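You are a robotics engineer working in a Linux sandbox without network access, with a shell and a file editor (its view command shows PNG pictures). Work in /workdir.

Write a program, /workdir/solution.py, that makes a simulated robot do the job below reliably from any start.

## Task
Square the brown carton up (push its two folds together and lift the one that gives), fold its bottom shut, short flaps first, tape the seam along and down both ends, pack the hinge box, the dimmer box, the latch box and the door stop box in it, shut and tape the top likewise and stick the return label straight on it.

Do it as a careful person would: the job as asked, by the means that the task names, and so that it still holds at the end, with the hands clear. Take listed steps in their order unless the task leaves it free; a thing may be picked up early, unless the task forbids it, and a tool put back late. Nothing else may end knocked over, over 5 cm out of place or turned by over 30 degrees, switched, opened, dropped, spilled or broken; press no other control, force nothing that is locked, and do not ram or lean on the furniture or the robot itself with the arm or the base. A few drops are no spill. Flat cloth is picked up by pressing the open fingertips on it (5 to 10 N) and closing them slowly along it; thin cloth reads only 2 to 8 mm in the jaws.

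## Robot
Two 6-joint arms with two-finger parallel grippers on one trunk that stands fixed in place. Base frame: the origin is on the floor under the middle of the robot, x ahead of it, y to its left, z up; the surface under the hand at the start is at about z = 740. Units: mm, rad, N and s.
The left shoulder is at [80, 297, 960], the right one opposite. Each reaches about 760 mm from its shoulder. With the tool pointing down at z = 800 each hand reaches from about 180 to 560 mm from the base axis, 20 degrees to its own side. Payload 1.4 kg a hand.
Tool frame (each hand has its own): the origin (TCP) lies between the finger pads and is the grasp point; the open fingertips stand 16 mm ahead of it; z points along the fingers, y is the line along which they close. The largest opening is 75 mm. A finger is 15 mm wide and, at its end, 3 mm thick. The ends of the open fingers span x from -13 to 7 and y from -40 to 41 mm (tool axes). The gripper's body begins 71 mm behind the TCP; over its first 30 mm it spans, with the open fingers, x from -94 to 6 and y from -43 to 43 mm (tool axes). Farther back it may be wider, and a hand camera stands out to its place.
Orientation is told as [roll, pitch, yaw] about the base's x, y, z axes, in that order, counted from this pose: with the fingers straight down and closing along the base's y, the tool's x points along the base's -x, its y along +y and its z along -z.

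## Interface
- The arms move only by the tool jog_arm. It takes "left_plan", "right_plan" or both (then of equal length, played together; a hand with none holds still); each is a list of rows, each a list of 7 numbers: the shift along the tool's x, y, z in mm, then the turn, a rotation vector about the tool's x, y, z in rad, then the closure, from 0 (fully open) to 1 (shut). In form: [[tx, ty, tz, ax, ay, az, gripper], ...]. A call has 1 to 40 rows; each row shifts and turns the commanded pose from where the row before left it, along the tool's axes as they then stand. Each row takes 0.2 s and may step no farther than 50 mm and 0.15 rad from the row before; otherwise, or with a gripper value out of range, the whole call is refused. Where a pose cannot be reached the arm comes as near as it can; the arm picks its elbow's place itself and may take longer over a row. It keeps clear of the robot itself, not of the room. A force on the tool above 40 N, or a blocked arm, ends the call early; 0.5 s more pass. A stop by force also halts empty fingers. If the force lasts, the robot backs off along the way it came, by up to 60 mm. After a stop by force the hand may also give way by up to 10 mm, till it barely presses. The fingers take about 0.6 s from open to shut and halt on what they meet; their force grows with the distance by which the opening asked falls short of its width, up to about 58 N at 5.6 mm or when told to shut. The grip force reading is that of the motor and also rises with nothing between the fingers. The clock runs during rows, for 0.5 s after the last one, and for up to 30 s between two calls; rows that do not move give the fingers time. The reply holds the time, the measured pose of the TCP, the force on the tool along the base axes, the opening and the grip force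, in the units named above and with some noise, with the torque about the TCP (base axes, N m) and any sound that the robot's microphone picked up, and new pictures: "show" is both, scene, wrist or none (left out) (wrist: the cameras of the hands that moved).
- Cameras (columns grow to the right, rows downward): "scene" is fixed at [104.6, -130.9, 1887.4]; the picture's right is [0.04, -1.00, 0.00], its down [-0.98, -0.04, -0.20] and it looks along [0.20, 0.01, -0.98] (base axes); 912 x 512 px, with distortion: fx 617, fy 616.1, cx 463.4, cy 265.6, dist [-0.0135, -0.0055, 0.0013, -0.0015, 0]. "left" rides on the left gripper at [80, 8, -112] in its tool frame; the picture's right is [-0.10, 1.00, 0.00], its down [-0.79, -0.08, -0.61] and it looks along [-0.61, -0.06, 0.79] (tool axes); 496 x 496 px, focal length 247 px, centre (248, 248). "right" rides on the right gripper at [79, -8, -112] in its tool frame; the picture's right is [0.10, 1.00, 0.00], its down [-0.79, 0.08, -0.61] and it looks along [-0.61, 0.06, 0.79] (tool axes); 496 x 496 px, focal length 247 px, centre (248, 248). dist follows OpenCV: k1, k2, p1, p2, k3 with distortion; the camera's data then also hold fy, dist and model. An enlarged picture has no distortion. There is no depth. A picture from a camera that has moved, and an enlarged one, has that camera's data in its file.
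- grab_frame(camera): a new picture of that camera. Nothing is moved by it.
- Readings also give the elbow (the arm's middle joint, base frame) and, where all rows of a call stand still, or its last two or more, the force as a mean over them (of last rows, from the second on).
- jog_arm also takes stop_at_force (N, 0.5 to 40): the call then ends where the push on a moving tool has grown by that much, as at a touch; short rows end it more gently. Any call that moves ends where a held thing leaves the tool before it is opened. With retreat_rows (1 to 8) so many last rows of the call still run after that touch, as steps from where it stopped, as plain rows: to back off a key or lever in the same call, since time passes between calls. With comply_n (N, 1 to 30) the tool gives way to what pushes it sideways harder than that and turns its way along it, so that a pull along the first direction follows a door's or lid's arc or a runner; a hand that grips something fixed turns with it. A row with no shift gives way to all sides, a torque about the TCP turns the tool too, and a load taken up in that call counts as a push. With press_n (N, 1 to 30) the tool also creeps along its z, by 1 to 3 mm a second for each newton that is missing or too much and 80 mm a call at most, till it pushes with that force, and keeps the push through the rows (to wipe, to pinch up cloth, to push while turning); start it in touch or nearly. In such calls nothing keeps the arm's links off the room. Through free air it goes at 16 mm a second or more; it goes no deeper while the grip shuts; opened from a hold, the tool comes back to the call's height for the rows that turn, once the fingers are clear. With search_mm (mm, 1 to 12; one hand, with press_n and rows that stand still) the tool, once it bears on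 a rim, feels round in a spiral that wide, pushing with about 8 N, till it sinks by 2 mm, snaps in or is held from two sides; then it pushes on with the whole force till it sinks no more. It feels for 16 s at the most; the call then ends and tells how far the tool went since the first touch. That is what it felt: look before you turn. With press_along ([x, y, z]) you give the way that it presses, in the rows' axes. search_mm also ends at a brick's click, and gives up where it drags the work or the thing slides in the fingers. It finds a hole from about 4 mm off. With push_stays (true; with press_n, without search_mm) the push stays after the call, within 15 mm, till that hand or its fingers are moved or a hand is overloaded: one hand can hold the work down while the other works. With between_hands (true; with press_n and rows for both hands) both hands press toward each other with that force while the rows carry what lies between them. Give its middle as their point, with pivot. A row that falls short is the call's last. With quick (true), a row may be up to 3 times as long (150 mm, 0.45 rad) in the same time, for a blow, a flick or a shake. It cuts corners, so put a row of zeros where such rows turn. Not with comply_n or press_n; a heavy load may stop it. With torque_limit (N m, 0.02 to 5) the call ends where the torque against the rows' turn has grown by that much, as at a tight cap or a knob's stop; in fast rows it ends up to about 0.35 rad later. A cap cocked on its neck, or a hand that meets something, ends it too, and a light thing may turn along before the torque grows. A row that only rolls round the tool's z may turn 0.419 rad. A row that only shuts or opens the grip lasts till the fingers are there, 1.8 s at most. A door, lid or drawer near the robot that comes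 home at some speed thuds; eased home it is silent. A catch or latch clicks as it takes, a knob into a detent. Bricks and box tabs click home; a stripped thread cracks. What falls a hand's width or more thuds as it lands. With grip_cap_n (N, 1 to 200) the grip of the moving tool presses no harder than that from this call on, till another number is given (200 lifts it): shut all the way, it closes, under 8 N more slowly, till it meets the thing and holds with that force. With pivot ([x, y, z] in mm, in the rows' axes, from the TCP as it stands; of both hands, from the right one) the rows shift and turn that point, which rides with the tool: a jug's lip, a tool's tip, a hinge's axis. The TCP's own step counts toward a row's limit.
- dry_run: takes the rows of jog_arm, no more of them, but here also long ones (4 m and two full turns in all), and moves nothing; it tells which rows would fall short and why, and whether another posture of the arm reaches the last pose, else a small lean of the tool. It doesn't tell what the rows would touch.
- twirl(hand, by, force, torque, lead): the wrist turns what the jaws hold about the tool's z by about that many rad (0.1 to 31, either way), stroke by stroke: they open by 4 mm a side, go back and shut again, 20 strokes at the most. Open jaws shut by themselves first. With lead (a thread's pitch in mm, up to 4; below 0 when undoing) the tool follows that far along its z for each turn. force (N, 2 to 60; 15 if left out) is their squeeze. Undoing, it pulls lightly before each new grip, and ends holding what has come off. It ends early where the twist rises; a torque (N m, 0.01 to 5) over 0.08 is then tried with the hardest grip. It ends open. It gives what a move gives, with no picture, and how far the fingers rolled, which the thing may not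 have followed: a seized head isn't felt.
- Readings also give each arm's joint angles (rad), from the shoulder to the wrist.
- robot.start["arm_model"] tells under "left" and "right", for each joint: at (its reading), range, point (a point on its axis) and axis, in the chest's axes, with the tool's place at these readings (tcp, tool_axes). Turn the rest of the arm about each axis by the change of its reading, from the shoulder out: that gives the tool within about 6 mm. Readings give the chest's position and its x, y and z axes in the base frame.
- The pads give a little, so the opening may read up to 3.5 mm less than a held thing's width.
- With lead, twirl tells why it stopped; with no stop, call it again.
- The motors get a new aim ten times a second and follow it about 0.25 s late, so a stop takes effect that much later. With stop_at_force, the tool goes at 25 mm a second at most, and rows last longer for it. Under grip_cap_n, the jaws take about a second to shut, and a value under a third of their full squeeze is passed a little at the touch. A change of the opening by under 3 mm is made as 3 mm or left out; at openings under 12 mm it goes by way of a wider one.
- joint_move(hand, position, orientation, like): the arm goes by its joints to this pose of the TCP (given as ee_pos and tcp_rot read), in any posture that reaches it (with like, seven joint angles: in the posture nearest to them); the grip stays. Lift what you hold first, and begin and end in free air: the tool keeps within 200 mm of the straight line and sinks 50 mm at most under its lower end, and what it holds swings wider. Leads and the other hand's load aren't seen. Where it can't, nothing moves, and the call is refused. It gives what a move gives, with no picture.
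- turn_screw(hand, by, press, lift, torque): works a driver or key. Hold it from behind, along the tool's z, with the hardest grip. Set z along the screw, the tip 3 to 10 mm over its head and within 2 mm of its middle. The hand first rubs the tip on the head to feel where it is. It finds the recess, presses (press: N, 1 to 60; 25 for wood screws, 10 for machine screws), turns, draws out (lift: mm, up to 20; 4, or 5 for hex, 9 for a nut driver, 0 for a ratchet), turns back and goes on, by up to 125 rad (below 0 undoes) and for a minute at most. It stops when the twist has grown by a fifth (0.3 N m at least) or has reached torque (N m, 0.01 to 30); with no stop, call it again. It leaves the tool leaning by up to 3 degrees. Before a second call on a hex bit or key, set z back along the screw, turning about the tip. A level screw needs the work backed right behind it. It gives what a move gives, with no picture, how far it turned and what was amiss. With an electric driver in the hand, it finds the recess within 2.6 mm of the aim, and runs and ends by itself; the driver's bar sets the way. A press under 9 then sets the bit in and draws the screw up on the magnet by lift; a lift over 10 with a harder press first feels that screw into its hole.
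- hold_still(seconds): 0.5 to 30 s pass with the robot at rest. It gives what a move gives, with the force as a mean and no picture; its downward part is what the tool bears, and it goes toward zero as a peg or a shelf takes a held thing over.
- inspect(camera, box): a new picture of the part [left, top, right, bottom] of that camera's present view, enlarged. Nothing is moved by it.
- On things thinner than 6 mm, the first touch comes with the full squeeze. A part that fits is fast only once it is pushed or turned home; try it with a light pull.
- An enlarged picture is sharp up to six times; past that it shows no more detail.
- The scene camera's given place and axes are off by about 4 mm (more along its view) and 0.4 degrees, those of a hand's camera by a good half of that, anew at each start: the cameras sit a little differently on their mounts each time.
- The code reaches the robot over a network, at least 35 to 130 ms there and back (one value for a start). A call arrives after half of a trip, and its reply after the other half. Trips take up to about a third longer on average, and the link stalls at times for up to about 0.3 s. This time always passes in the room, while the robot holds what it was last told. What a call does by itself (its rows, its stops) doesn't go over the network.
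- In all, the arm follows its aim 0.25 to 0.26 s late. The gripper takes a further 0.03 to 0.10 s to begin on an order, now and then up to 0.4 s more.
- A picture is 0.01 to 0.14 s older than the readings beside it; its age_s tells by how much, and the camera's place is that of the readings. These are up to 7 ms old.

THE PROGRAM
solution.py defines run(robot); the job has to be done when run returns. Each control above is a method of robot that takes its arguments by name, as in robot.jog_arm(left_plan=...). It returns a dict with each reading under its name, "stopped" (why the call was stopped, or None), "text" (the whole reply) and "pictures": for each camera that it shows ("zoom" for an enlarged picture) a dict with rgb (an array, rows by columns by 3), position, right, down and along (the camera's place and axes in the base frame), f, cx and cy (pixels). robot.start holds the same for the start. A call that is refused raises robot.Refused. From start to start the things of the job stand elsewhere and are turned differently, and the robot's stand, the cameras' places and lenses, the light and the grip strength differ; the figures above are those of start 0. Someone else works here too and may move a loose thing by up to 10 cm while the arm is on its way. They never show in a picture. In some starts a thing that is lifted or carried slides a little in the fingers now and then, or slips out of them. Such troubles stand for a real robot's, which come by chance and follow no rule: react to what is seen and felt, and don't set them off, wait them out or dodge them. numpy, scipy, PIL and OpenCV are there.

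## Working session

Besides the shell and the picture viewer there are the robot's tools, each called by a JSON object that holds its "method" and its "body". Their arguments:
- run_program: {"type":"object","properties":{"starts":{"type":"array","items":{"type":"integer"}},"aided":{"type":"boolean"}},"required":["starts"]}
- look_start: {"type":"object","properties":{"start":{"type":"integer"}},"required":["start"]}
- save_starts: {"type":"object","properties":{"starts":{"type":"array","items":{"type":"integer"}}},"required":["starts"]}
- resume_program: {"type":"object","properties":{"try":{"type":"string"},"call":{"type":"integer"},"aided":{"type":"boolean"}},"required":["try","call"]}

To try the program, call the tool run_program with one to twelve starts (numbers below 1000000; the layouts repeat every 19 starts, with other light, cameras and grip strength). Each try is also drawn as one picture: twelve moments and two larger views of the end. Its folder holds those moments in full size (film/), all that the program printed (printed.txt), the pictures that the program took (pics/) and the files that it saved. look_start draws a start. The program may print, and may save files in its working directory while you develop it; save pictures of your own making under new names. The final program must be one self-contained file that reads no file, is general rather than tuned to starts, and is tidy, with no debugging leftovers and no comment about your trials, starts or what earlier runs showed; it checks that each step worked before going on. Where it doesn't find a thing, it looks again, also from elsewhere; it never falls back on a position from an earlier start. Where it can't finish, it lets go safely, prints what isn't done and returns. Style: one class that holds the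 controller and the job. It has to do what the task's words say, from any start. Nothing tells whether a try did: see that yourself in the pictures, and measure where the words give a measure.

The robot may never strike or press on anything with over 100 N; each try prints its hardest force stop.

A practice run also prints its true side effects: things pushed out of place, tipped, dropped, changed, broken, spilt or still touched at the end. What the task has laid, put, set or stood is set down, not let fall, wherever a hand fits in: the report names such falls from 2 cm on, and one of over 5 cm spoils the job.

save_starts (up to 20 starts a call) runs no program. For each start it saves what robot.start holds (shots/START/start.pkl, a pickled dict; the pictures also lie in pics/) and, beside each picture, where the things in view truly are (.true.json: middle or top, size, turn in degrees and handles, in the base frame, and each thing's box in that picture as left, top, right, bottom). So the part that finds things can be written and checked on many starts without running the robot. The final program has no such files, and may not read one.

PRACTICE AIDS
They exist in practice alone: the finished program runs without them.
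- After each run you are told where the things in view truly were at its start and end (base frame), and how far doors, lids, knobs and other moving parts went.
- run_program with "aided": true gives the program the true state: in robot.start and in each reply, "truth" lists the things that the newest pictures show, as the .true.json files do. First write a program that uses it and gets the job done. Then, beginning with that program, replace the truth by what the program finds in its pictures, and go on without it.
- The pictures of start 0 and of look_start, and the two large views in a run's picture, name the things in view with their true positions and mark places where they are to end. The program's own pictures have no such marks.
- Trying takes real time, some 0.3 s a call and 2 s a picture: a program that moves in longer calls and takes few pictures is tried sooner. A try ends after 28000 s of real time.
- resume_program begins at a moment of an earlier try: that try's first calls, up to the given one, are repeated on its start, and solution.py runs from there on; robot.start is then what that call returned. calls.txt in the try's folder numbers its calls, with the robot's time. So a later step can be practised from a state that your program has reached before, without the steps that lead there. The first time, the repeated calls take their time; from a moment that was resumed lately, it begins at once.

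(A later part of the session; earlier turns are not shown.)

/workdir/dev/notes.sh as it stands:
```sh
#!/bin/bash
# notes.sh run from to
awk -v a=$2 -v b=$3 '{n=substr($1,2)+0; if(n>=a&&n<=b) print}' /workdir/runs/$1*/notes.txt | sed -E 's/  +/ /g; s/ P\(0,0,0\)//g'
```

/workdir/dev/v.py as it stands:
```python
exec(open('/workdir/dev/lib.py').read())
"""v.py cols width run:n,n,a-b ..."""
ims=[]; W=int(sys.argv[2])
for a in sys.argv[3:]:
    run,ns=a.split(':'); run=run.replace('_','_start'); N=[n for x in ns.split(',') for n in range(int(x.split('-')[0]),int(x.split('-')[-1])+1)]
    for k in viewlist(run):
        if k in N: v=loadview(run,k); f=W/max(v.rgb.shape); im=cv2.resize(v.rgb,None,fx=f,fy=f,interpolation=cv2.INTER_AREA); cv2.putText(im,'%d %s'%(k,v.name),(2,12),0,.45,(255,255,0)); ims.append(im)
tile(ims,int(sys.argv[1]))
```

View /tmp/m.png

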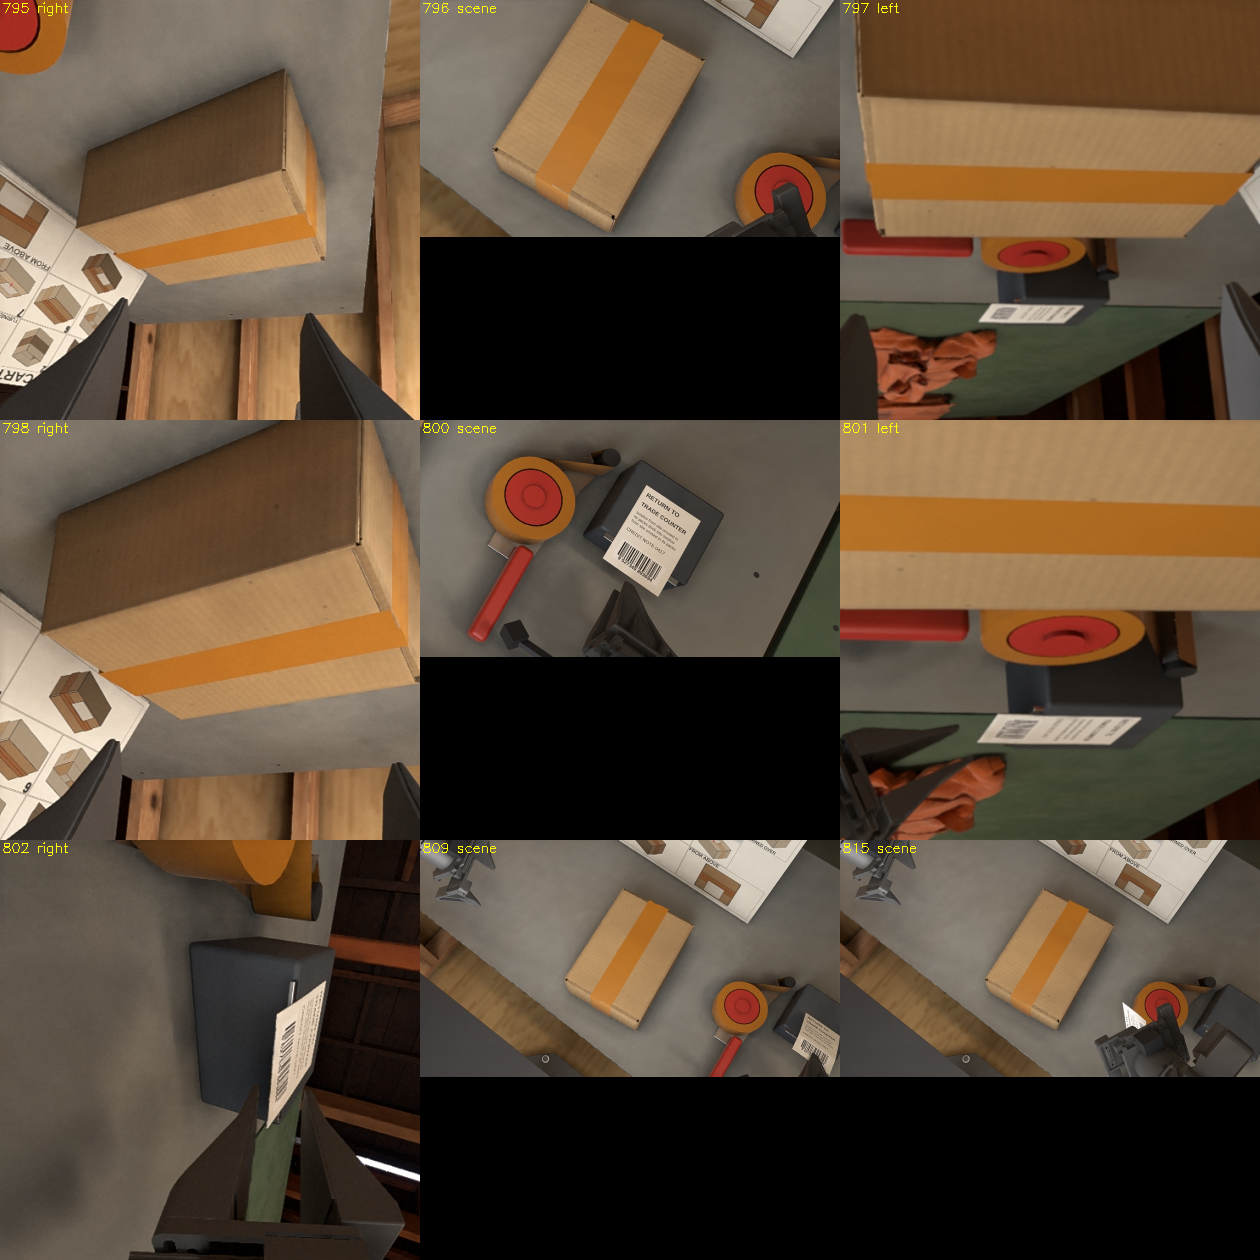

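```bash
cd /workdir && for r in runs/09[0-9]_* runs/10[0-9]_*; do n=$(grep ' lifted' $r/notes.txt 2>/dev/null | head -1 | cut -d' ' -f1 | tr -d '#'); [ -z "$n" ] && continue; echo -n "$(basename $r): "; for k in $((n-1)) $n $((n+1)) $((n+2)); do grep -E "^#$k " $r/log.txt | grep -oE 'right_grip_width: [-0-9.]+|right_grasp_force: [-0-9.]+|heard: [a-z ,]+' | sed 's/right_grip_width: /w/; s/right_grasp_force: /f/' | tr '\n' ' '; echo -n '| '; done; echo; done | cut -c1-150
```

```text
090_start24: w0.2 f60.4 | w0.2 f59.6 | w0.2 f60.6 | w0.2 f60.0 | 
090_start28: w0.2 f51.1 | w0.2 f50.4 | w0.2 f51.3 | w0.2 f50.8 | 
090_start31: w0.3 f59.8 | w0.3 f59.8 | w0.3 f59.9 | w0.3 f59.9 | 
090_start34: w0.3 f53.9 | w0.3 f54.3 | w0.3 f54.1 | w0.3 f53.8 | 
090_start38: w0.3 f53.8 | w0.3 f53.7 | w0.3 f53.8 | w0.3 f53.5 | 
090_start39: w0.2 f55.6 | w0.2 f55.3 | w0.2 f54.8 | w0.2 f54.5 | 
090_start41: w0.4 f58.0 | w0.4 f57.3 | w0.4 f58.8 | w0.4 f57.8 | 
091_start40: w0.2 f54.9 | w0.2 f55.5 | w0.2 f55.1 | w0.2 f54.9 | 
091_start42: w0.3 f59.0 | w0.3 f59.4 | w0.3 f59.0 | w0.3 f59.6 | 
091_start43: w0.2 f60.1 | w0.2 f59.7 | w0.2 f60.2 | w0.2 f59.6 | 
091_start44: w0.3 f49.6 | w0.3 f50.2 | w0.3 f50.2 | w0.3 f50.1 | 
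091_start45: w0.2 f56.1 | w0.2 f56.2 | w0.2 f56.5 | w0.2 f55.9 | 
091_start46: w0.3 f50.0 | w0.3 f49.8 | w0.3 f49.8 | w0.3 f50.2 | 
091_start47: w0.2 f51.3 | w0.2 f50.6 | w0.2 f51.3 | w0.2 f51.1 | 
091_start48: w0.4 f59.4 | w0.4 f60.3 | w0.4 f59.7 | w0.4 f60.3 | 
098_start50: w0.2 f55.6 | w0.2 f55.6 | w0.2 f55.7 | w0.2 f55.7 | 
098_start53: w0.3 f51.1 | w0.3 f51.2 | w0.3 f50.4 | w0.3 f51.0 | 
100_start57: w0.4 f55.0 | w0.4 f55.7 | w0.4 f56.1 | w0.4 f55.9 | 
101_start18: w0.3 f54.9 | w0.3 f54.9 | w0.3 f55.0 | w0.3 f54.8 | 
102_start59: w0.3 f54.6 | w0.3 f55.3 | w0.3 f54.7 | w0.3 f55.0 | 
102_start60: w0.0 f58.7 | w0.0 f58.0 | | w0.0 f58.0 | 
102_start61: w0.2 f59.1 | w0.3 f0.2 | w0.2 f58.9 | w0.2 f59.1 | 
102_start62: w0.2 f59.4 | w0.2 f59.6 | w0.2 f60.0 | w0.2 f60.1 | 
102_start63: w0.2 f49.7 | w0.2 f50.6 | w0.2 f49.6 | w0.2 f50.3 | 
102_start72: w0.2 f50.4 | w0.2 f50.5 | w0.2 f50.8 | w0.2 f50.7 | 
102_start74: w0.4 f53.1 | w0.4 f52.9 | w0.4 f53.0 | w0.4 f53.1 | 
```

```bash
cd /workdir && dev/notes.sh 102_start60 20 60 | cut -c1-150; echo; dev/notes.sh 102_start63 525 560 | cut -c1-150; echo;  dev/notes.sh 102_start61 512 545 | cut -c1-150; echo; dev/notes.sh 102_start59 495 512 | cut -c1-150
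```

```text
#23 calibrated 6953 66.8 [-0. 0.4 0.4 2.7 2. 4.1] [ 0. 0.5 0.1 0.9 -2.7 0.6] |l e(2,1,0) w0 |r e(2,-1,-1) w0
#23 search leaflet 760 [776.4 15.6 -0.1 0. ] 84.5 |l e(2,1,0) w0 |r e(2,-1,-1) w0
#23 search leaflet 760 [776.4 15.6 -0.1 0. ] 84.5 |l e(2,1,0) w0 |r e(2,-1,-1) w0
#23 search gun 760 [ 499.6 -280.4 2.1 0. ] 71.8 |l e(2,1,0) w0 |r e(2,-1,-1) w0
#23 search label 760 [ 545. -424.2 0.1 0. ] 89.6 |l e(2,1,0) w0 |r e(2,-1,-1) w0
#23 search hinge box 760 [408.7 367. -16.3 -0. ] 83.6 |l e(2,1,0) w0 |r e(2,-1,-1) w0
#23 search dimmer box 760 [599.6 302.7 -3.8 0. ] 71.1 |l e(2,1,0) w0 |r e(2,-1,-1) w0
#23 search latch box 760 [528.8 400.3 93.6 0. ] 90.0 |l e(2,1,0) w0 |r e(2,-1,-1) w0
#23 search door stop box 760 [645.8 157.6 173.2 0. ] 57.8 |l e(2,1,0) w0 |r e(2,-1,-1) w0
#23 search carton 760 [445.1 99.9 -0.2 0. ] 84.3 |l e(2,1,0) w0 |r e(2,-1,-1) w0
#23 spots (425,5,22) (455,-20,57) (415,85,18) |l e(2,1,0) w0 |r e(2,-1,-1) w0
#23 shift door stop box [395.5 478.4 740. ] -152.0 5.4 |l e(2,1,0) w0 |r e(2,-1,-1) w0
#27 search door stop box 0 [657.7 166.2 173.8 0. ] 72.7 |l e(-1,-1,2) w66 |r e(2,-1,-1) w0
#27 shift door stop box [395.5 478.4 740. ] -152.0 5.4 |l e(-1,-1,2) w66 |r e(2,-1,-1) w0
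#31 search door stop box 0 [645.8 158.1 172.9 0. ] 81.3 |l e(-1,1,-3) w66 |r e(2,-1,-1) w0
#31 shift door stop box [395.5 478.4 740. ] -152.0 5.4 |l e(-1,1,-3) w66 |r e(2,-1,-1) w0
#35 search door stop box 0 [656.8 163.3 173.5 0. ] 79.3 |l e(-1,4,-1) w66 |r e(2,-1,-1) w0
#35 shift door stop box [395.5 478.4 740. ] -152.0 5.4 |l e(-1,4,-1) w66 |r e(2,-1,-1) w0
#39 search door stop box 0 [645.2 158.8 172.8 0. ] 83.8 |l e(1,-1,2) w66 |r e(2,-1,-1) w0
#39 shift door stop box [395.5 478.4 740. ] -152.0 5.4 |l e(1,-1,2) w66 |r e(2,-1,-1) w0
#43 search door stop box 0 [655.5 162.1 173.4 0. ] 80.0 |l e(1,5,1) w66 |r e(2,-1,-1) w0
#49 gripped door stop box |l e(-35,10,-15) w49 |r e(2,-1,-1) w0
#53 held [ 8.4 1.2 6.2 0.1 -0.3 0.5] 76.9 |l e(1,1,0) w49 |r e(2,-1,-1) w0
#56 down [0.5 2. 1.8] |l e(2,2,3) w49 |r e(2,-1,-1) w0
#58 put [-0.5 1.7 -0.4] |l e(2,3,3) w49 |r e(2,-1,-1) w0

#525 carton 0 [407.1 84.8 -78.8 90.6] 69.3 |l e(0,0,2) w75 |r e(0,0,0) w75
#525 carton #525 (407,85,-79) sq90 sc69 err(13,-3,-1,-2) (0,0,-4,1) (90,90,90,90)
#525 shift latch box [425.3 404.7 740. ] -164.0 15.0 |l e(0,0,2) w75 |r e(0,0,0) w75
#529 search latch box 0 [593.9 244.5 83.6 0. ] 85.7 |l e(1,1,3) w61 |r e(0,0,0) w75
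#535 gripped latch box |l e(10,-1,27) w0 |r e(0,0,0) w75
#535 TROUBLE the latch box was missed |l e(10,-1,27) w0 |r e(0,0,0) w75 Bbf=90 fbf=90 ftf=-4 lbf=89 lw=87 (428,14,792) -168.0
#541 search latch box 0 [619.5 240.3 81.9 0. ] 88.2 |l e(-2,-2,-4) w0 |r e(0,0,0) w75
#544 carton 0 [405.7 84.4 -78.8 90.8] 74.5 |l e(-2,-2,-4) w0 |r e(0,0,0) w75
#544 carton #544 (406,84,-79) sq90 sc74 err(13,-4,-1,-1) (2,0,-4,1) (90,90,90,90)
#544 shift latch box [425.3 404.7 740. ] -164.0 15.0 |l e(-2,-2,-4) w0 |r e(0,0,0) w75
#548 search latch box 0 [618.8 240.1 82. 0. ] 86.1 |l e(1,-1,5) w61 |r e(0,0,0) w75
#552 gripped latch box |l e(1,-1,5) w49 |r e(0,0,0) w75
#557 held [-0.8 -1. 2.9 0.4 0.5 -0.5] 72.7 |l e(1,-1,-1) w49 |r e(0,0,0) w75
#559 down [ 2.3 -0. 2.8] |l e(2,0,3) w49 |r e(0,0,0) w75

#512 carton 0 [426.4 88. -78.8 90.7] 73.6 |l e(0,0,2) w75 |r e(0,0,0) w75
#512 carton #512 (426,88,-79) sq90 sc73 err(7,1,0,-2) (0,-1,-4,1) (90,90,90,90)
#512 shift latch box [425.3 404.7 740. ] 16.0 14.8 |l e(0,0,2) w75 |r e(0,0,0) w75
#516 search latch box 0 [641.4 490.8 90.8 0. ] 88.5 |l e(0,0,-2) w61 |r e(0,0,0) w75
#522 gripped latch box |l e(10,6,20) w0 |r e(0,0,0) w75
#522 TROUBLE the latch box was missed |l e(10,6,20) w0 |r e(0,0,0) w75 ftf=-3 lw=87 (444,10,792) -169.0
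#528 search latch box 0 [641.2 490.9 90.8 0. ] 88.4 |l e(1,-2,-7) w0 |r e(0,0,0) w75
#530 carton 0 [426.1 87.8 -78.9 90.9] 73.9 |l e(1,-2,-7) w0 |r e(0,0,0) w75
#530 carton #530 (426,88,-79) sq90 sc73 err(7,0,0,-1) (0,-1,-4,1) (90,90,90,90)
#530 shift latch box [425.3 404.7 740. ] 16.0 14.8 |l e(1,-2,-7) w0 |r e(0,0,0) w75
#534 search latch box 0 [641.5 489.9 90.7 0. ] 84.8 |l e(2,0,1) w61 |r e(0,0,0) w75
#540 gripped latch box |l e(1,1,1) w49 |r e(0,0,0) w75
#545 held [ 0.9 0.4 4.1 0.2 -0.9 0.6] 66.7 |l e(4,0,-2) w49 |r e(0,0,0) w75

#496 carton 0 [425.6 88.4 -78.5 90.4] 75.7 |l e(-1,-1,0) w75 |r e(0,0,-1) w75
#496 carton #496 (426,88,-79) sq90 sc75 err(0,-3,1,-2) (0,0,0,0) (90,90,90,90)
#500 search latch box 0 [687.6 473.2 37.6 0. ] 79.0 |l e(-1,2,-3) w61 |r e(0,0,-1) w75
#506 gripped latch box |l e(-23,-9,-18) w44 |r e(0,0,-1) w75
#507 way latch box [-14 8 12 6 1] 7.5 |l e(-35,-11,-46) w44 |r e(0,0,-1) w75
#511 held [ 0.1 -0.4 2. 0.7 -0.6 0.3] 74.0 |l e(0,1,0) w44 |r e(0,0,-1) w75
#511 way latch box [-14 8 12 6 1] 7.4 |l e(0,1,0) w44 |r e(0,0,-1) w75
```

```bash
cd /workdir && dev/notes.sh 102_start75 240 270 | cut -c1-130 | awk 'NR%2==1'; dev/notes.sh 102_start75 332 345 | cut -c1-140; python3 dev/v.py 4 320 102_75:240-285; ls runs/102_start75/ck_*| tr '\n' ' ' | sed 's#runs/102_start75/##g'
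```

```text
#243 carton 0 [423.4 -18.5 -9.1 82.7] 82.8 |l e(0,-3,0) w75 |r e(-1,-1,-3) w75
#243 carton 0 [424.3 -7.7 -7.7 48.4] 22.7 |l e(0,-3,0) w75 |r e(-1,-1,-3) w75
#243 carton #243 (423,-19,-9) sq82 sc24 err(6,-18,-3,0) (0,0,0,0) (0,0,0,0)
#244 rest [ 340. -300. 740.] 40.0 15.0 |l e(0,-3,0) w75 |r e(-1,-1,-3) w75
#248 search gun 0 [ 38.2 -484.1 -44.3 0. ] 42.2 |l e(0,-3,0) w75 |r e(1,-2,2) w60
#251 slide 1 |l e(0,-3,0) w75 |r e(0,-4,0) P(0,0,-12) w60
#253 slide 3 |l e(0,-3,0) w75 |r e(-1,-1,0) P(0,1,-12) w60
#255 slide 5 |l e(0,-3,0) w75 |r e(-3,-1,0) P(0,1,-12) w60
#257 slide 7 |l e(0,-3,0) w75 |r e(-3,0,0) P(1,1,-12) w60
#259 slide 9 |l e(0,-3,0) w75 |r e(-2,0,0) P(2,1,-12) w60
#261 slide 11 |l e(0,-3,0) w75 |r e(-1,1,0) P(3,1,-12) w60
#263 slide 13 |l e(0,-3,0) w75 |r e(-1,2,0) P(3,1,-12) w60
#268 search gun 0 [ 47.2 -489.7 -30.7 0. ] 62.3 |l e(0,-3,0) w75 |r e(-1,-1,0) w60
#332 search gun 0 [ 45.6 -502.6 -29.1 0. ] 48.0 |l e(0,-3,0) w75 |r e(-1,-1,-1) w45
#332 grasp 4 0.3 |l e(0,-3,0) w75 |r e(-1,-1,-1) w45
#336 search gun 0 [ 43.1 -502.8 -29.7 -0. ] 66.5 |l e(0,-3,0) w75 |r e(-1,-2,1) w55
#342 gripped gun |l e(0,-3,0) w75 |r e(5,10,-5) w0
#342 TROUBLE the gun was missed |l e(0,-3,0) w75 |r e(5,10,-5) w0 lw=82 (419,0,742) -96.0
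ck_c145.pk ck_c150.pk ck_c172.pk ck_c177.pk ck_c205.pk ck_c210.pk ck_c240.pk ck_cal.pk ck_found.pk ck_g055.pk ck_g078.pk ck_g099.pk ck_g127.pk ck_g278.pk ck_g311.pk ck_sq.pk 
```

View /tmp/m.png

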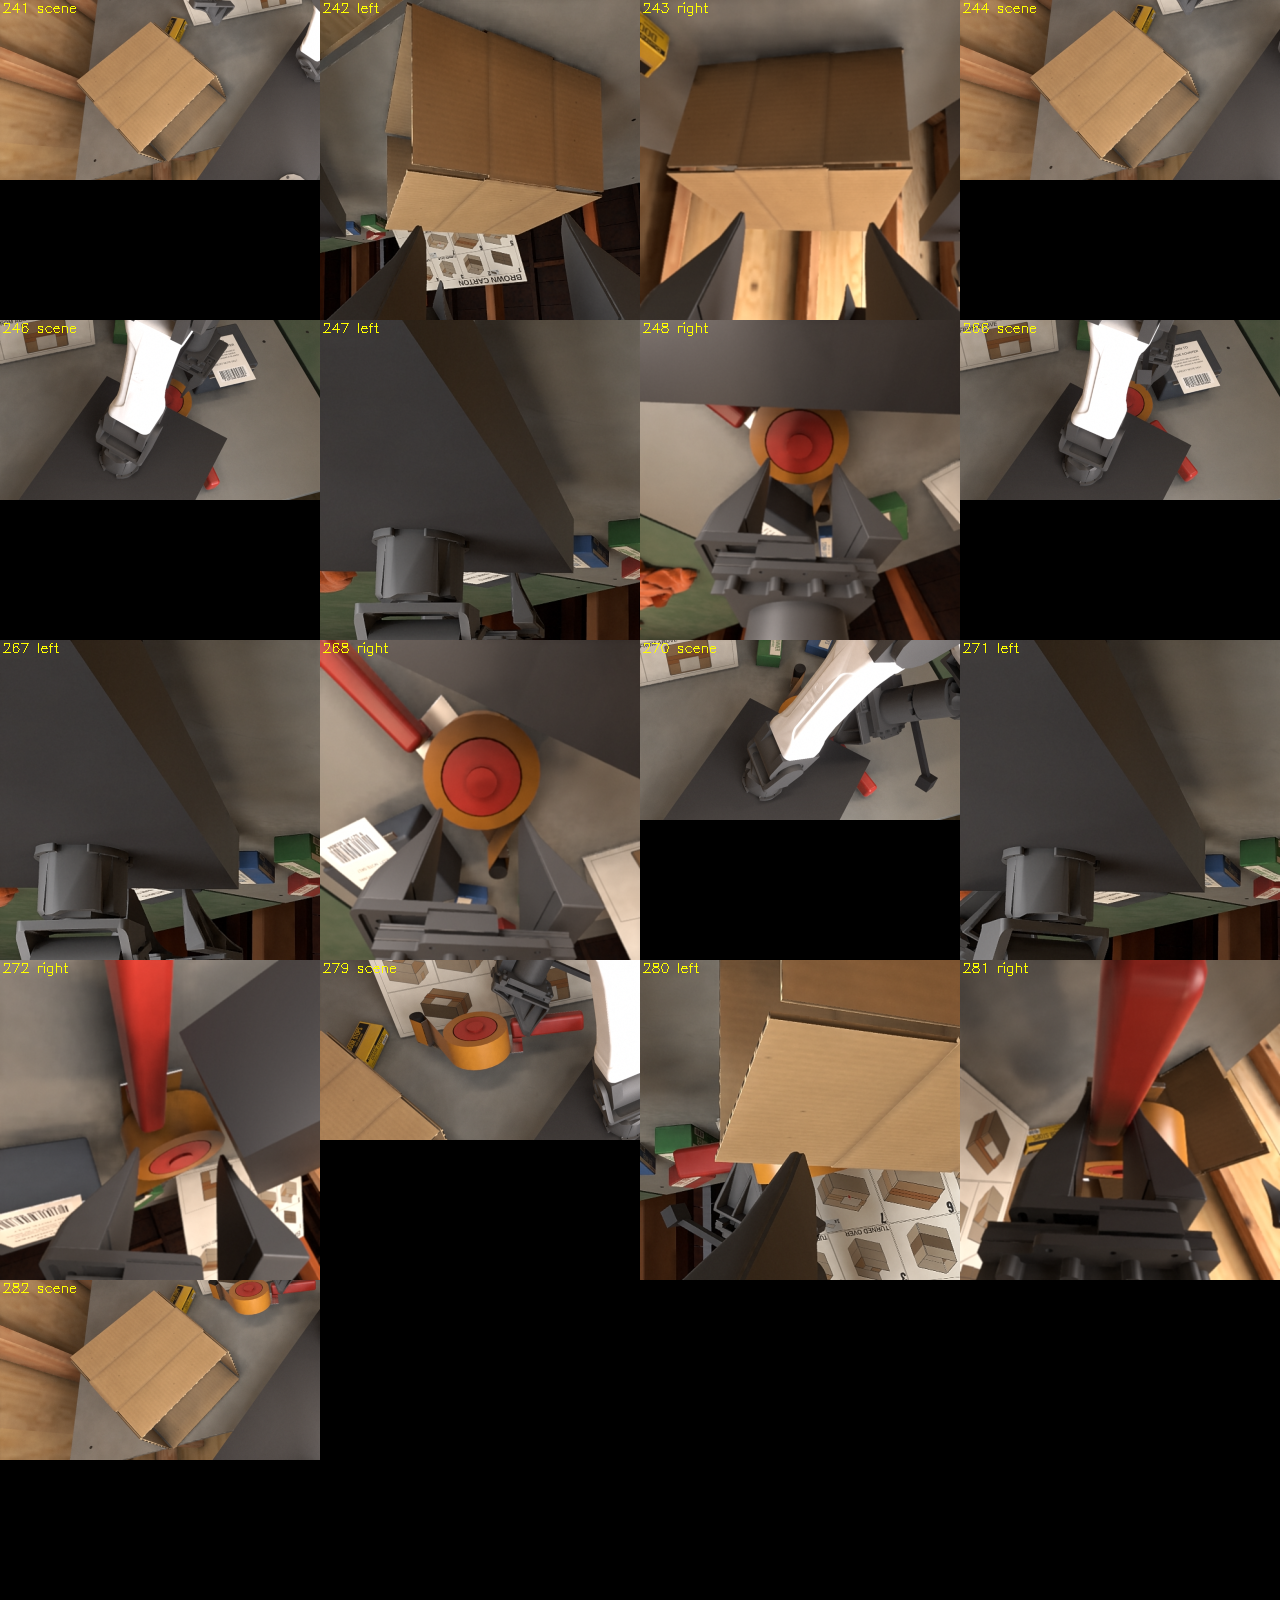

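```bash
cd /workdir && grep -l "meet the robot's body" runs/0[89]*/log.txt runs/1*/log.txt; grep -E '^#412 ' runs/102_start63/log.txt | grep -oE '(left|right)_joint angles: [^]]*]|(left|right) hand out of reach.{0,260}' | cut -c1-300; grep -E '^#304 ' runs/101_start18/log.txt | grep -oE '(left|right)_joint angles: [^]]*]|(left|right) hand out of reach.{0,60}'; dev/notes.sh 102_start63 405 414 | cut -c1-120; dev/notes.sh 102_start72 170 179 | cut -c1-140; cat src/40_turning.py
```

```text
runs/081_start15/log.txt
runs/096_start18/log.txt
runs/098_start18/log.txt
runs/098_start37/log.txt
runs/100_start18/log.txt
runs/102_start75/log.txt
left_joint angles: [-0.122, -0.148, 0.0, 1.885, 1.134, 0.976, -1.068]
right_joint angles: [0.974, 0.447, 0.0, 1.374, 0.644, 1.642, -0.99]
right hand out of reach, approached as far as the arm can: row 1 (row 1: the arm can't take that pose from this posture; short by 0.0 mm and 0.052 rad) right joints allow a turn about the tool's z of: [3.142, -1.047] chest position: [-0.1, 0.1, 960.0] chest axes: [[1.0, 0.0, 0.0], [
left_joint angles: [-0.483, -0.26, 0.0, 2.194, 1.304, 0.621, -1.595]
right_joint angles: [-0.506, 0.454, 0.0, 2.215, 0.607, 0.97, -1.264]
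right hand out of reach, approached as far as the arm can: row 1 (row 1: the arm ca
#408 carton 0 [444.2 93. 20. 90.4] 78.8 |l e(0,0,-2) w74 |r e(0,0,-1) w40
#408 carton #408 (444,93,20) sq90 sc78 err(-4,-9,-1,-2) (0,0,2,1) (90,90,90,90)
#411 poised |l e(0,0,-2) w74 |r e(5,2,13) w3
#170 push 12 |l e(1,-2,-2) P(1,-2,-5) w3 |r e(-3,2,-1) P(-1,3,-1) w16
#171 push 20 |l e(1,-2,-3) P(1,-3,-5) w3 |r e(-3,-1,0) P(-1,3,-1) w24
#172 push 30 |l e(2,-2,-3) P(1,-2,-5) w3 |r e(0,-8,2) P(-1,3,-2) w34
#173 push 42 |l e(3,-1,-3) P(0,-2,-5) w3 |r e(3,-14,3) P(0,3,-3) w47
#174 push 55 |l e(3,1,-3) P(0,-1,-5) w3 |r e(3,-8,3) P(0,4,-4) w52
#175 push 70 |l e(3,2,-3) P(-1,0,-5) w3 |r e(1,0,-2) P(0,4,-5) w52
#176 push 85 |l e(2,2,-3) P(-1,1,-5) w3 |r e(2,-1,3) P(0,3,-5) w52
#177 push 100 |l e(3,4,-3) P(-2,2,-5) w3 |r e(2,0,16) P(0,2,-6) w52
#178 push 112 |l e(4,5,-3) P(-3,2,-5) w3 |r e(2,8,24) P(1,1,-9) w43
#178 TROUBLE the right hand was held back |l e(4,5,-3) P(-3,2,-5) w3 |r e(2,8,24) P(1,1,-9) w43 Bbf=-8 Btf=4 lbf=76 lw=87 rbf=84 (402,-5,876

    # ---- turning the carton

    def stand_up(self, spot, height):
        """Take the lying carton by the near flap of its roof and rock it over its far edge onto its far end."""
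        carton = self.carton
        foot = vec(-Carton.HALF[0], 0, -height)
        reach = vec(Carton.WIDTH * (sin(carton.square) - 0.5), 0, Carton.LONG + 68) - foot
        poise = np.degrees(np.arctan2(reach[2], reach[0]))
        start = Pose(carton.flap(2)(0, 0, 68), carton.spot.R)
        end = spot @ Pose((foot[0], -Carton.WIDTH / 2 * cos(carton.square), 0))

        def pose(turn, roll, dip, steep, tilt):
            rise = ry(tilt - 90) @ reach
            place = start.toward(end @ Pose((max(rise[0], 0), 0, 0)), np.clip((tilt - 15) / (poise - 15), 0, 1))
            R = place.R @ ry(np.clip(tilt + 8, dip, steep)) @ pointing(turn, 0, roll)
            bearing = np.interp(tilt, (poise - 22, poise - 10, poise - 3, poise + 2, 80, 90), (0, -11, -11, 8, 8, 0))
            return Pose(np.r_[place.p[:2], TABLE + rise[2] - bearing if tilt else start.p[2]], R).ahead(-7)

        def way(*option):
            return [pose(*option, 0).ahead(-45)] + [pose(*option, t) for t in (0, 25, 42, poise, 75, 90)]

        hand, loose = "right", max(poise + 6, 58)
        options = [(turn, roll, dip, steep) for dip, steep, turn, roll in product((24, 30, 36), (60, 52), (0, 15, -15, 30), (90, -90))]
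        option = self.choose(hand, way, options, self.blocks("carton"), 34, enough=8, least=-4, what="standing the carton up")
        self.approach_carton(**{hand: (way(*option)[0], 40)})
        standing = Carton(spot, height, carton.square, carton.upper, carton.lower)
        self.guesses = [standing]
        self.go(hand, pose(*option, 0), speed=60, rest=1)
        self.pinch(hand)
        self.go(hand, [pose(*option, t) for t in np.linspace(5, loose, 12)], speed=80)
        self.note("poised")
        self.go(hand, [pose(*option, t) for t in np.linspace(loose, 80, 4)], speed=70, grip=1 - 15 / 75)
        self.go(hand, [pose(*option, t) for t in (85, 90)], speed=50, grip=1 - 24 / 75, rest=2)
        self.go(hand, [pose(*option, 90), pose(*option[:3], 48, 90).ahead(-20) + 28 * UP], speed=60, grip=0.4)
        self.carton, self.guesses = standing, [carton]

    def topple(self, spot):
        """Lift the carton by its near upper corners between two fingertips, so that it swings over, and lay it on its far wall."""
        point = vec(-62, 0, 27)
        reach = point - (Carton.HALF[0], 0, -Carton.ON_FLAPS)
        arc = [spot @ Pose(ry(tilt) @ reach - (Carton.ON_FLAPS, 0, 0)) for tilt in (50, 58, 66, 74, 81, 87, 90)]
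        first = self.carton.pose @ Pose(point)
        high = Pose(np.r_[first.p[:2], arc[0].p[2] + 10], first.R)

        def goal(hand, cant, lean, axle, gap=0.0, force=0.0, weight=0.0):
            side = SIDE[hand]
            R = axle.R @ rx(-side * cant) @ ry(-lean) @ DOWN
            self.point[hand] = vec(np.clip(lean, -7, 7), side * 37.5, 16)
            touch = axle(0, side * (Carton.HALF[1] + gap), 0)
            return Pose(touch - R @ self.point[hand], R).pushing(axle.R @ vec(0, -side * force, weight / 2), touch)

        def style(hand, leans, *places):
            return vec(self.choose(hand, lambda *o: [goal(hand, *o, *place) for place in places], product((42, 52), leans),
                                   self.blocks("carton"), 75, enough=10, what="the carton's ends"))

        styles = {h: (style(h, (25, 10, 40, -10, 55, 70), (first + 45 * UP, 15), (first,), (high,)),
                      style(h, (25, 10, -10), (arc[0] + 10 * UP,), (arc[-1],))) for h in HANDS}

        def both(t, *place):
            return {h: goal(h, *(1 - t) * styles[h][0] + t * styles[h][1], *place) for h in HANDS}

        self.approach_carton(**{h: (pose, 75) for h, pose in both(0, first + 45 * UP, 15).items()})
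        lying = Carton(spot, None, 90, self.carton.lower[[0, 1, 3, 2]], self.carton.upper[[0, 1, 3, 2]])
        self.guesses = [lying, lying.moved(spot.toward(self.carton.spot, 0.7))]
        self.settle(within=1.5, **both(0, first, 10))
        for force in (0, 4, 9):
            self.firm(**both(0, first, -1, force), free={"left": first.R[:, 1]}, cap=4)
            self.note("clamp", force)
        self.on_track("left", "right")
        for t, axle in ([(0, first.toward(high, t)) for t in (0.2, 0.45, 0.7, 1)]
                        + [(t, high.toward(arc[0] + 10 * UP, t)) for t in np.linspace(0, 1, 7)[1:]] + [(1, axle) for axle in arc]):
            weight = np.interp(axle.p[2], (arc[0].p[2] - 5, high.p[2]), (1.3, 2.5))
            self.firm(**both(t, axle, -1, 9, weight), free={"left": axle.R[:, 1]}, cap=4)
            self.note("topple", axle.p[2])
            self.on_track("left", "right", within=25)
        self.ease()
        self.move(**{h: [both(1, arc[-1], 18)[h], both(1, arc[-1] + 50 * UP, 18)[h]] for h in HANDS}, speed=60)
        self.carton, self.guesses = lying, [self.carton]
```

```bash
cd /workdir && grep -c "0.0 mm and 0.052" runs/*/log.txt | grep -v ':0'; grep -E '^#41[12] ' runs/102_start63/log.txt | cut -c1-420; grep -E '^#30[34] ' runs/101_start18/log.txt | cut -c1-320; sed -n '410,413p' runs/102_start63/calls.txt | cut -c1-300; sed -n 1,95p src/45_folding.py
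```

```text
runs/088_start35/log.txt:1
runs/098_start37/log.txt:1
runs/101_start18/log.txt:1
runs/102_start63/log.txt:1
#411 jog_arm {'right_plan': 15} | time: 544.4 left_ee_pos: [340.2, 272.5, 1009.5] left_tcp_rot: [-0.031, -0.646, -1.019] left_force: [-0.5, -0.1, -0.3] left_ft_torque: [-0.01, 0.04, 0.05] left_grip_width: 74.3 left_grasp_force: 0.1 left_joint angles: [-0.122, -0.148, 0.0, 1.885, 1.134, 0.976, -1.068] left_elbow: [41.0, 298.0, 1221.2] right_ee_pos: [389.3, 99.4, 993.8] right_tcp_rot: [-0.613, -0.298, 2.037] right_forc
#412 jog_arm {'right_plan': 10} | time: 545.7 left_ee_pos: [340.2, 272.5, 1009.5] left_tcp_rot: [-0.031, -0.646, -1.019] left_force: [0.5, -0.2, -0.8] left_ft_torque: [-0.01, 0.03, 0.01] left_grip_width: 74.3 left_grasp_force: 0.2 left_joint angles: [-0.122, -0.148, 0.0, 1.885, 1.134, 0.976, -1.068] left_elbow: [41.0, 298.0, 1221.2] right_ee_pos: [390.2, 99.7, 996.0] right_tcp_rot: [-0.62, -0.302, 2.037] right_force:
#303 jog_arm {'right_plan': 3} | time: 484.2 left_ee_pos: [273.4, 288.1, 978.2] left_tcp_rot: [-0.134, -0.948, -0.993] left_force: [0.7, 0.0, -0.6] left_mean force: [0.9, -0.28, -0.18] left_ft_torque: [0.02, 0.02, 0.04] left_grip_width: 74.6 left_grasp_force: 0.0 left_joint angles: [-0.483, -0.26, 0.0, 2.194, 1.304, 0.
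#304 jog_arm {'right_plan': 4, 'grip_cap_n': 200} | time: 485.6 left_ee_pos: [273.4, 288.1, 978.2] left_tcp_rot: [-0.134, -0.948, -0.993] left_force: [1.0, 0.5, -0.5] left_mean force: [0.53, -0.41, -0.14] left_ft_torque: [0.04, 0.01, 0.04] left_grip_width: 74.6 left_grasp_force: 0.1 left_joint angles: [-0.483, -0.26, 0
410 540.8 s jog_arm
411 544.4 s jog_arm
412 545.7 s jog_arm
413 549.5 s jog_arm

    # ---- flaps

    NEAR_STYLES = [(cant, y, lean) for cants in ((18, 25), (32,)) for y, lean in ((-5, 20), (-20, 15), (-35, 10), (-62, 0), (-35, 20), (-70, 10))
                   for cant in cants]

    @staticmethod
    def astride(hand, wall, lean, cant=0.0):
        """Tool axes that point down a wall and close across it, the wrist leaning toward the shoulder."""
        along = wall.R[:, 1] * np.sign(wall.R[:, 1] @ (wall.p - BASE[hand]))
        return rot(wall.R[:, 1] * np.radians(cant)) @ pointing(heading(along), 90 - lean)

    def pinch(self, *hands):
        self.move(**{h: self.aim(h) for h in hands}, grip=1.0, rest=3, grip_cap_n=200)
        self.need(min(self.width(h) for h in hands) > 1.0, "a flap was missed")

    def let_go(self, hand, opening=40, rise=50):
        self.jaws(hand, opening, rest=1)
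        self.go(hand, [self.raised(hand, rise / 2), self.raised(hand, rise)], speed=100)

    def take_ends(self, spot, hands=HANDS):
        """Pinch the short flaps and set the carton square on a spot."""
        stages, grasps = [self.carton] + [self.carton.moved(self.carton.spot.toward(spot, t), 90) for t in np.linspace(0.125, 1, 8)], {}
        for hand in hands:
            def way(lean, k=HANDS.index(hand)):
                poses = [Pose(c.flap(k)(0, SIDE[hand] * 27, 74), self.astride(hand, c.wall(k)[0], lean)) for c in stages]
                return [poses[0] + (0, 0, 40)] + poses

            grasps[hand] = way(*self.choose(hand, way, product((20, 28, 36, 44, 12, 52)), self.blocks("carton", *self.packed()), 55,
                                            enough=6, least=-4, what="taking a short flap"))
        self.approach_carton(**{h: (grasps[h][0], 55) for h in hands})
        self.move(**{h: grasps[h][1] for h in hands}, speed=70)
        self.pinch(*hands)
        self.move(**{h: grasps[h][2:] for h in hands}, speed=60, spin=20, rest=1)
        self.put_carton(stages[-1])
        self.point = {h: vec(0, 0, 16) for h in HANDS}

    def tuck(self, hand, k):
        """Push a short flap in, far enough past shut to make up for its springing back. The other hand holds the carton."""
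        wall, other = self.carton.wall(k)[0], OTHER[hand]
        hold = self.aim(other).ahead(0)

        def opening(angle):
            """Wide enough for the flap's edge to pass the inner finger."""
            return np.interp(angle, (0, 48, 100, 122), (4, 52, 52, 36))

        def pose(lean, angle):
            radius, flap = np.interp(angle, (100, 134), (60, 36)), self.carton.flap(k, 1, angle)
            point = flap(0, SIDE[hand] * (32 - 0.8 * lean), radius)
            goal = tip_at(point - wall.R[:, 0] * opening(angle) / 2, self.astride(hand, wall, lean))
            return goal.pushing(-flap.R[:, 0] * min(240, 15 * angle) / radius, point)

        lean, = self.choose(hand, lambda lean: [pose(lean, a) for a in (30, 85, 134)], product((10, 14, 18, 26)),
                            self.blocks("carton", *self.packed()) + self.carton.blocks()[6:8], 36, self.balls(other), enough=4, least=-8, what="a short flap")
        angles = [a for a in (5, 12, 20, 30, 42, 55, 70, 85, 100, 112, 122) if a > self.carton.upper[k]]
        if angles[0] > 30:
            self.travel(hand, self.raised(hand, 40, pose(lean, angles[0] - 15)), 52)
        for angle in angles + ([127, 128] if self.packed() else [130, 134]):
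            goal = pose(lean, angle)
            self.firm(**{hand: goal, other: hold.pushing(-goal.push[:3] * (1, 1, 0) - 5 * UP)}, free={other: UP},
                      grip={hand: 1 - opening(angle) / 75})
            self.note("push", angle)
            self.on_track(hand, within=24)
            self.carton.upper[k] = max(0, angle - 52)
        self.ease()
        self.move(**{hand: [pose(lean, 112), pose(lean, 85).ahead(0)], other: hold}, speed=90)
        self.let_go(hand, 36, 100)
        self.carton.upper[k] = 78

    def keel(self, cant):
        """The shut right fingers with their long back edge level on both short flaps."""
        R = self.carton.pose.R @ rz(90) @ rx(cant) @ pointing(0, 50, 180)
        return Pose(self.carton.pose(-22, 52, Carton.SHORT + 1) - R @ vec(-8, 0, 16), R)

    def on_side(self, k, y, R, angle, opening=0.0, push=0.0, slant=0.0):
        """The outer pad's end on a long flap, pushing down on it at a slant toward the seam."""
        side = 1 - 2 * (k % 2)
        point = self.carton.flap(k, 1, angle)(min(opening, 2), side * y, 66)
        outward = R[:, 1] * np.sign(side * R[:, 1] @ self.carton.pose.R[:, 0])
        force = self.carton.pose.R @ ry(side * slant) @ UP * -push
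        return tip_at(point - outward * opening / 2, R).pushing(force, point)

    def on_far(self, lean, angle, tilt, *push):
        return self.on_side(2, 94, self.carton.pose.R @ ry(-tilt) @ pointing(-90, 90 - lean), angle, *push)

    def on_near(self, cant, y, lean, angle, *push):
        return self.on_side(3, y, self.carton.pose.R @ ry(-cant) @ pointing(90, 90 - lean, 180), angle, *push)

    def fold_in(self):
        """Fold the short flaps in and the far flap half over them, and turn the carton onto the spot for taping.
        The hands stay on the long flaps."""
        upright = [hand for hand, angle in zip(HANDS, self.carton.upper) if angle < 30]
        if upright:
            self.take_ends(self.fold_spot, upright)
        if self.carton.upper[0] < 75:
```

```bash
cd /workdir && for r in 088_start35 098_start37 101_start18; do n=$(grep "0.0 mm and 0.052" runs/$r/log.txt | cut -d' ' -f1 | tr -d '#'); echo $r $n; grep "0.0 mm and 0.052" runs/$r/log.txt | cut -c1-60;  grep "0.0 mm and 0.052" runs/$r/log.txt | grep -oE 'row [0-9]+ \(' ; dev/notes.sh $r $((n-2)) $((n+5)) | cut -c1-140; done; grep -E '^#412 ' runs/102_start63/log.txt | rev | cut -c1-330 | rev; sed -n 95,202p src/45_folding.py
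```

```text
088_start35 362
#362 jog_arm {'right_plan': 10} | time: 478.1 left_ee_pos: [
row 1 (
#361 poised |l e(2,1,-3) w75 |r e(4,5,13) w3
098_start37 250
#250 jog_arm {'right_plan': 3} | time: 426.9 left_ee_pos: [3
row 2 (
#248 grasp 1 -17.2 |l e(0,1,-3) w75 |r e(8,12,-7) w55
#252 grasp 1 -17.2 |l e(0,1,-3) w75 |r e(1,8,-35) w55
101_start18 304
#304 jog_arm {'right_plan': 4, 'grip_cap_n': 200} | time: 48
row 1 (
#303 put [7.7 1.5 1.4] |l e(-2,2,0) w75 |r e(11,1,5) w22
#308 search gun 0 [ 349.8 -300.5 38.4 0. ] 67.4 |l e(-2,2,0) w75 |r e(-11,0,-7) w45
        if self.carton.upper[0] < 75:
            self.tuck("left", 0)
        around, far, near = self.blocks("carton", *self.packed()), self.on_far, self.on_near

        def turned(pose, t=1.0, spot=self.tape_spot):
            turn = self.carton.spot.toward(spot, t) @ self.carton.spot.inv()
            return Pose(turn(pose.p), turn.R @ pose.R, np.r_[turn.R @ pose.push[:3], turn.R @ pose.push[3:]])

        def turn_to(spot, *hands):
            self.move(**{h: [turned(self.aim(h), t, spot) for t in np.linspace(0.125, 1, 8)] for h in hands}, speed=50, spin=15, rest=1)
            self.put_carton(self.carton.moved(spot))

        lean, = self.choose("left", lambda lean: [far(lean, -10, -10), far(lean, 42, 42), turned(far(lean, 42, 42))],
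                            product((42, 36, 30, 24)), around, 20, enough=6, what="the far flap")
        bent = min(self.carton.upper[2], 42)
        self.travel("left", far(lean, bent, bent) + 45 * self.carton.flap(2, 1, bent).R[:, 2], 56)
        self.go("left", far(lean, bent, bent), speed=70)
        self.pinch("left")
        if self.carton.upper[3] > 14:  # the near flap is bent in already and keeps the short ones down
            self.go("left", [far(lean, angle, angle, 0, 4, 8) for angle in np.linspace(bent, 42, 4)], speed=60, spin=25)
            return turn_to(self.tape_spot, "left")
        if not upright:
            self.go("left", [far(lean, angle, angle) for angle in np.linspace(bent, 0, 5)], speed=60, spin=25)
            turn_to(self.fold_spot, "left")
        carton = self.carton
        self.go("left", far(lean, -10, -10), speed=60)  # leant out, so that the short flap doesn't rub on it
        carton.upper[2] = 0
        if carton.upper[1] < 75:
            self.tuck("right", 1)
        keel = self.keel(*self.choose("right", lambda cant: [self.keel(cant) + up * UP for up in (100, 0)], product((0, -8, -14)),
                                      around + Carton(carton.spot, carton.height).blocks()[6:8], 0, enough=4, least=-8, what="the short flaps"))
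        self.travel("right", keel + 100 * UP, 0)
        self.point["right"] = keel.inv()(carton.pose(-22, 0, Carton.SHORT))
        for up, force in ((15, 0), (2, 2), (0, 3), (0, 3)):
            self.firm(right=(keel + up * UP).pushing(-force * UP, keel(self.point["right"])), cap=5)
            self.note("keel")
        self.go("left", [far(lean, angle, angle, 0, 6, 8) for angle in range(0, 43, 6)], speed=60, spin=25)
        self.note("far")
        self.on_track("left")
        self.ease()
        self.go("right", [keel + 15 * UP, keel + 95 * UP])
        carton.upper[2], self.point["right"] = Carton.SET * 42, vec(0, 0, 16)
        option = self.choose("right", lambda *o: [near(25, *o[1:], 0).ahead(-40), near(*o, 0)] + [turned(near(*o, a, 60 - a / 4)) for a in (0, 35, 90)],
                             self.NEAR_STYLES, around, 40, self.balls("left", turned(far(lean, 90, -10)), 36), enough=7, least=-6,
                             what="the near flap")
        self.travel("right", near(25, *option[1:], 0).ahead(-40), 50)
        self.go("right", [near(*option, 0), near(*option, -option[0])], speed=70)
        self.pinch("right")
        turn_to(self.tape_spot, *HANDS)
        self.note("turned")

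    def fold_near(self, style, hold):
        """Push the near flap shut along its arc, no faster than it follows, while the left hand holds against it.
        Tells whether the fingertip has kept its place on the flap."""
        carton, angle, shifted = self.carton, self.carton.upper[3], self.miss("left")
        start = self.on_near(*style, angle - 25, 60)
        self.ease()
        if start.off(self.aim("right"), 0) > 100:
            self.travel("right", self.raised("right", 35, start), 60)
        self.move(left=hold, right=start, grip={"right": 1 - 60 / 75}, speed=70, rest=1)
        for _ in range(18):
            opening = 60 - angle / 4
            goal = self.on_near(*style, angle, opening, min(7, 3 + angle / 11), np.interp(angle, (14, 56, 90), (90, 48, 0)))
            self.firm(right=goal, left=hold.pushing(-goal.push[:3] * (0.8, 0.8, 0), carton.pose(85, 30, Carton.LONG)),
                      grip={"right": 1 - opening / 75}, free={"right": UP} if angle < 50 else None)
            lag, _, slip = (self.miss("right") - (self.miss("left") - shifted) * (1, 1, 0)) @ carton.flap(3, 1, angle).R
            self.note("near", round(angle), lag, slip)
            if abs(slip) > 20:
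                break
            carton.upper[3] = max(carton.upper[3], Carton.SET * (angle - lag) - 4)
            if angle == 90 and lag < 10:
                return True
            angle = min(90, angle + np.clip(16 - lag, 0, 11))
        return False

    def press_shut(self):
        """Fold the flaps in and press the long ones down, the near one first. The left hand stays on both."""
        shut, far, near = self.carton.upper.min() > 85, self.on_far, self.on_near
        if not shut:
            self.fold_in()
        carton, around, hold = self.carton, self.blocks("carton", *self.packed()), self.aim("left")
        lean, = self.choose("left", lambda lean: [far(lean, 42, 42), far(lean, 90, -5)], product((42, 36, 30, 24)), around, 20, enough=6,
                            what="the far flap")
        pin = far(lean, 90, 0, 46).pushing(-18 * UP, carton.pose(0, 94, Carton.LONG))
        if shut:
            self.travel("left", pin.ahead(0) + 40 * UP, 46)
            return self.go("left", [pin.ahead(0), pin], speed=60)
        left = np.vstack([self.balls("left", far(lean, *stage), stage[2]) for stage in ((42, 42, 0), (90, 0, 46))])
        styles = sorted(self.NEAR_STYLES, key=lambda o: near(*o, -o[0]).off(self.aim("right"), 100))
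        option = self.choose("right", lambda *o: [near(*o, a, 60 - a / 4) for a in (carton.upper[3], 35, 90)], styles, around, 40, left,
                             enough=2, least=-8, what="the near flap")
        self.need(any(self.fold_near(option, hold) for _ in range(3)), "the near flap did not fold")
        self.ease()
        self.move(left=hold, right=near(*option, 90, 0, 7), grip={"right": 1.0}, speed=60, rest=1)
        self.move(left=hold, right=near(*option, 90, 0, 13))
        hold = self.resting("right").pushing(-13 * UP, carton.pose(-21, option[1], Carton.LONG))
        for angle in (42, 46, 52, 60, 70, 80, 90, 90):
            opening = np.interp(angle, (42, 46, 60, 80), (0, 20, 36, 46))
            goal = far(lean, angle, np.interp(angle, (46, 80, 90), (42, 2, -3)), opening, 7, 0.6 * (90 - angle))
            self.firm(left=goal, right=hold.pushing(-goal.push[:3] * (0.7, 0.7, 0)), grip={"left": 1 - opening / 75}, free={"right": UP})
            self.note("far", angle)
            self.on_track("left", within=22 + max(0, carton.upper[2] + 12 - angle))  # a flap that was folded before runs ahead
            carton.upper[2] = max(carton.upper[2], Carton.SET * angle)
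        self.ease()
        self.move(left=pin, right=hold.pushing(7 * UP))
        self.go("right", [hold.ahead(0), self.raised("right", 50)], speed=80)
        self.note("pin")
        carton.upper[:] = 90bash: rev: command not found
bash: rev: command not found
```

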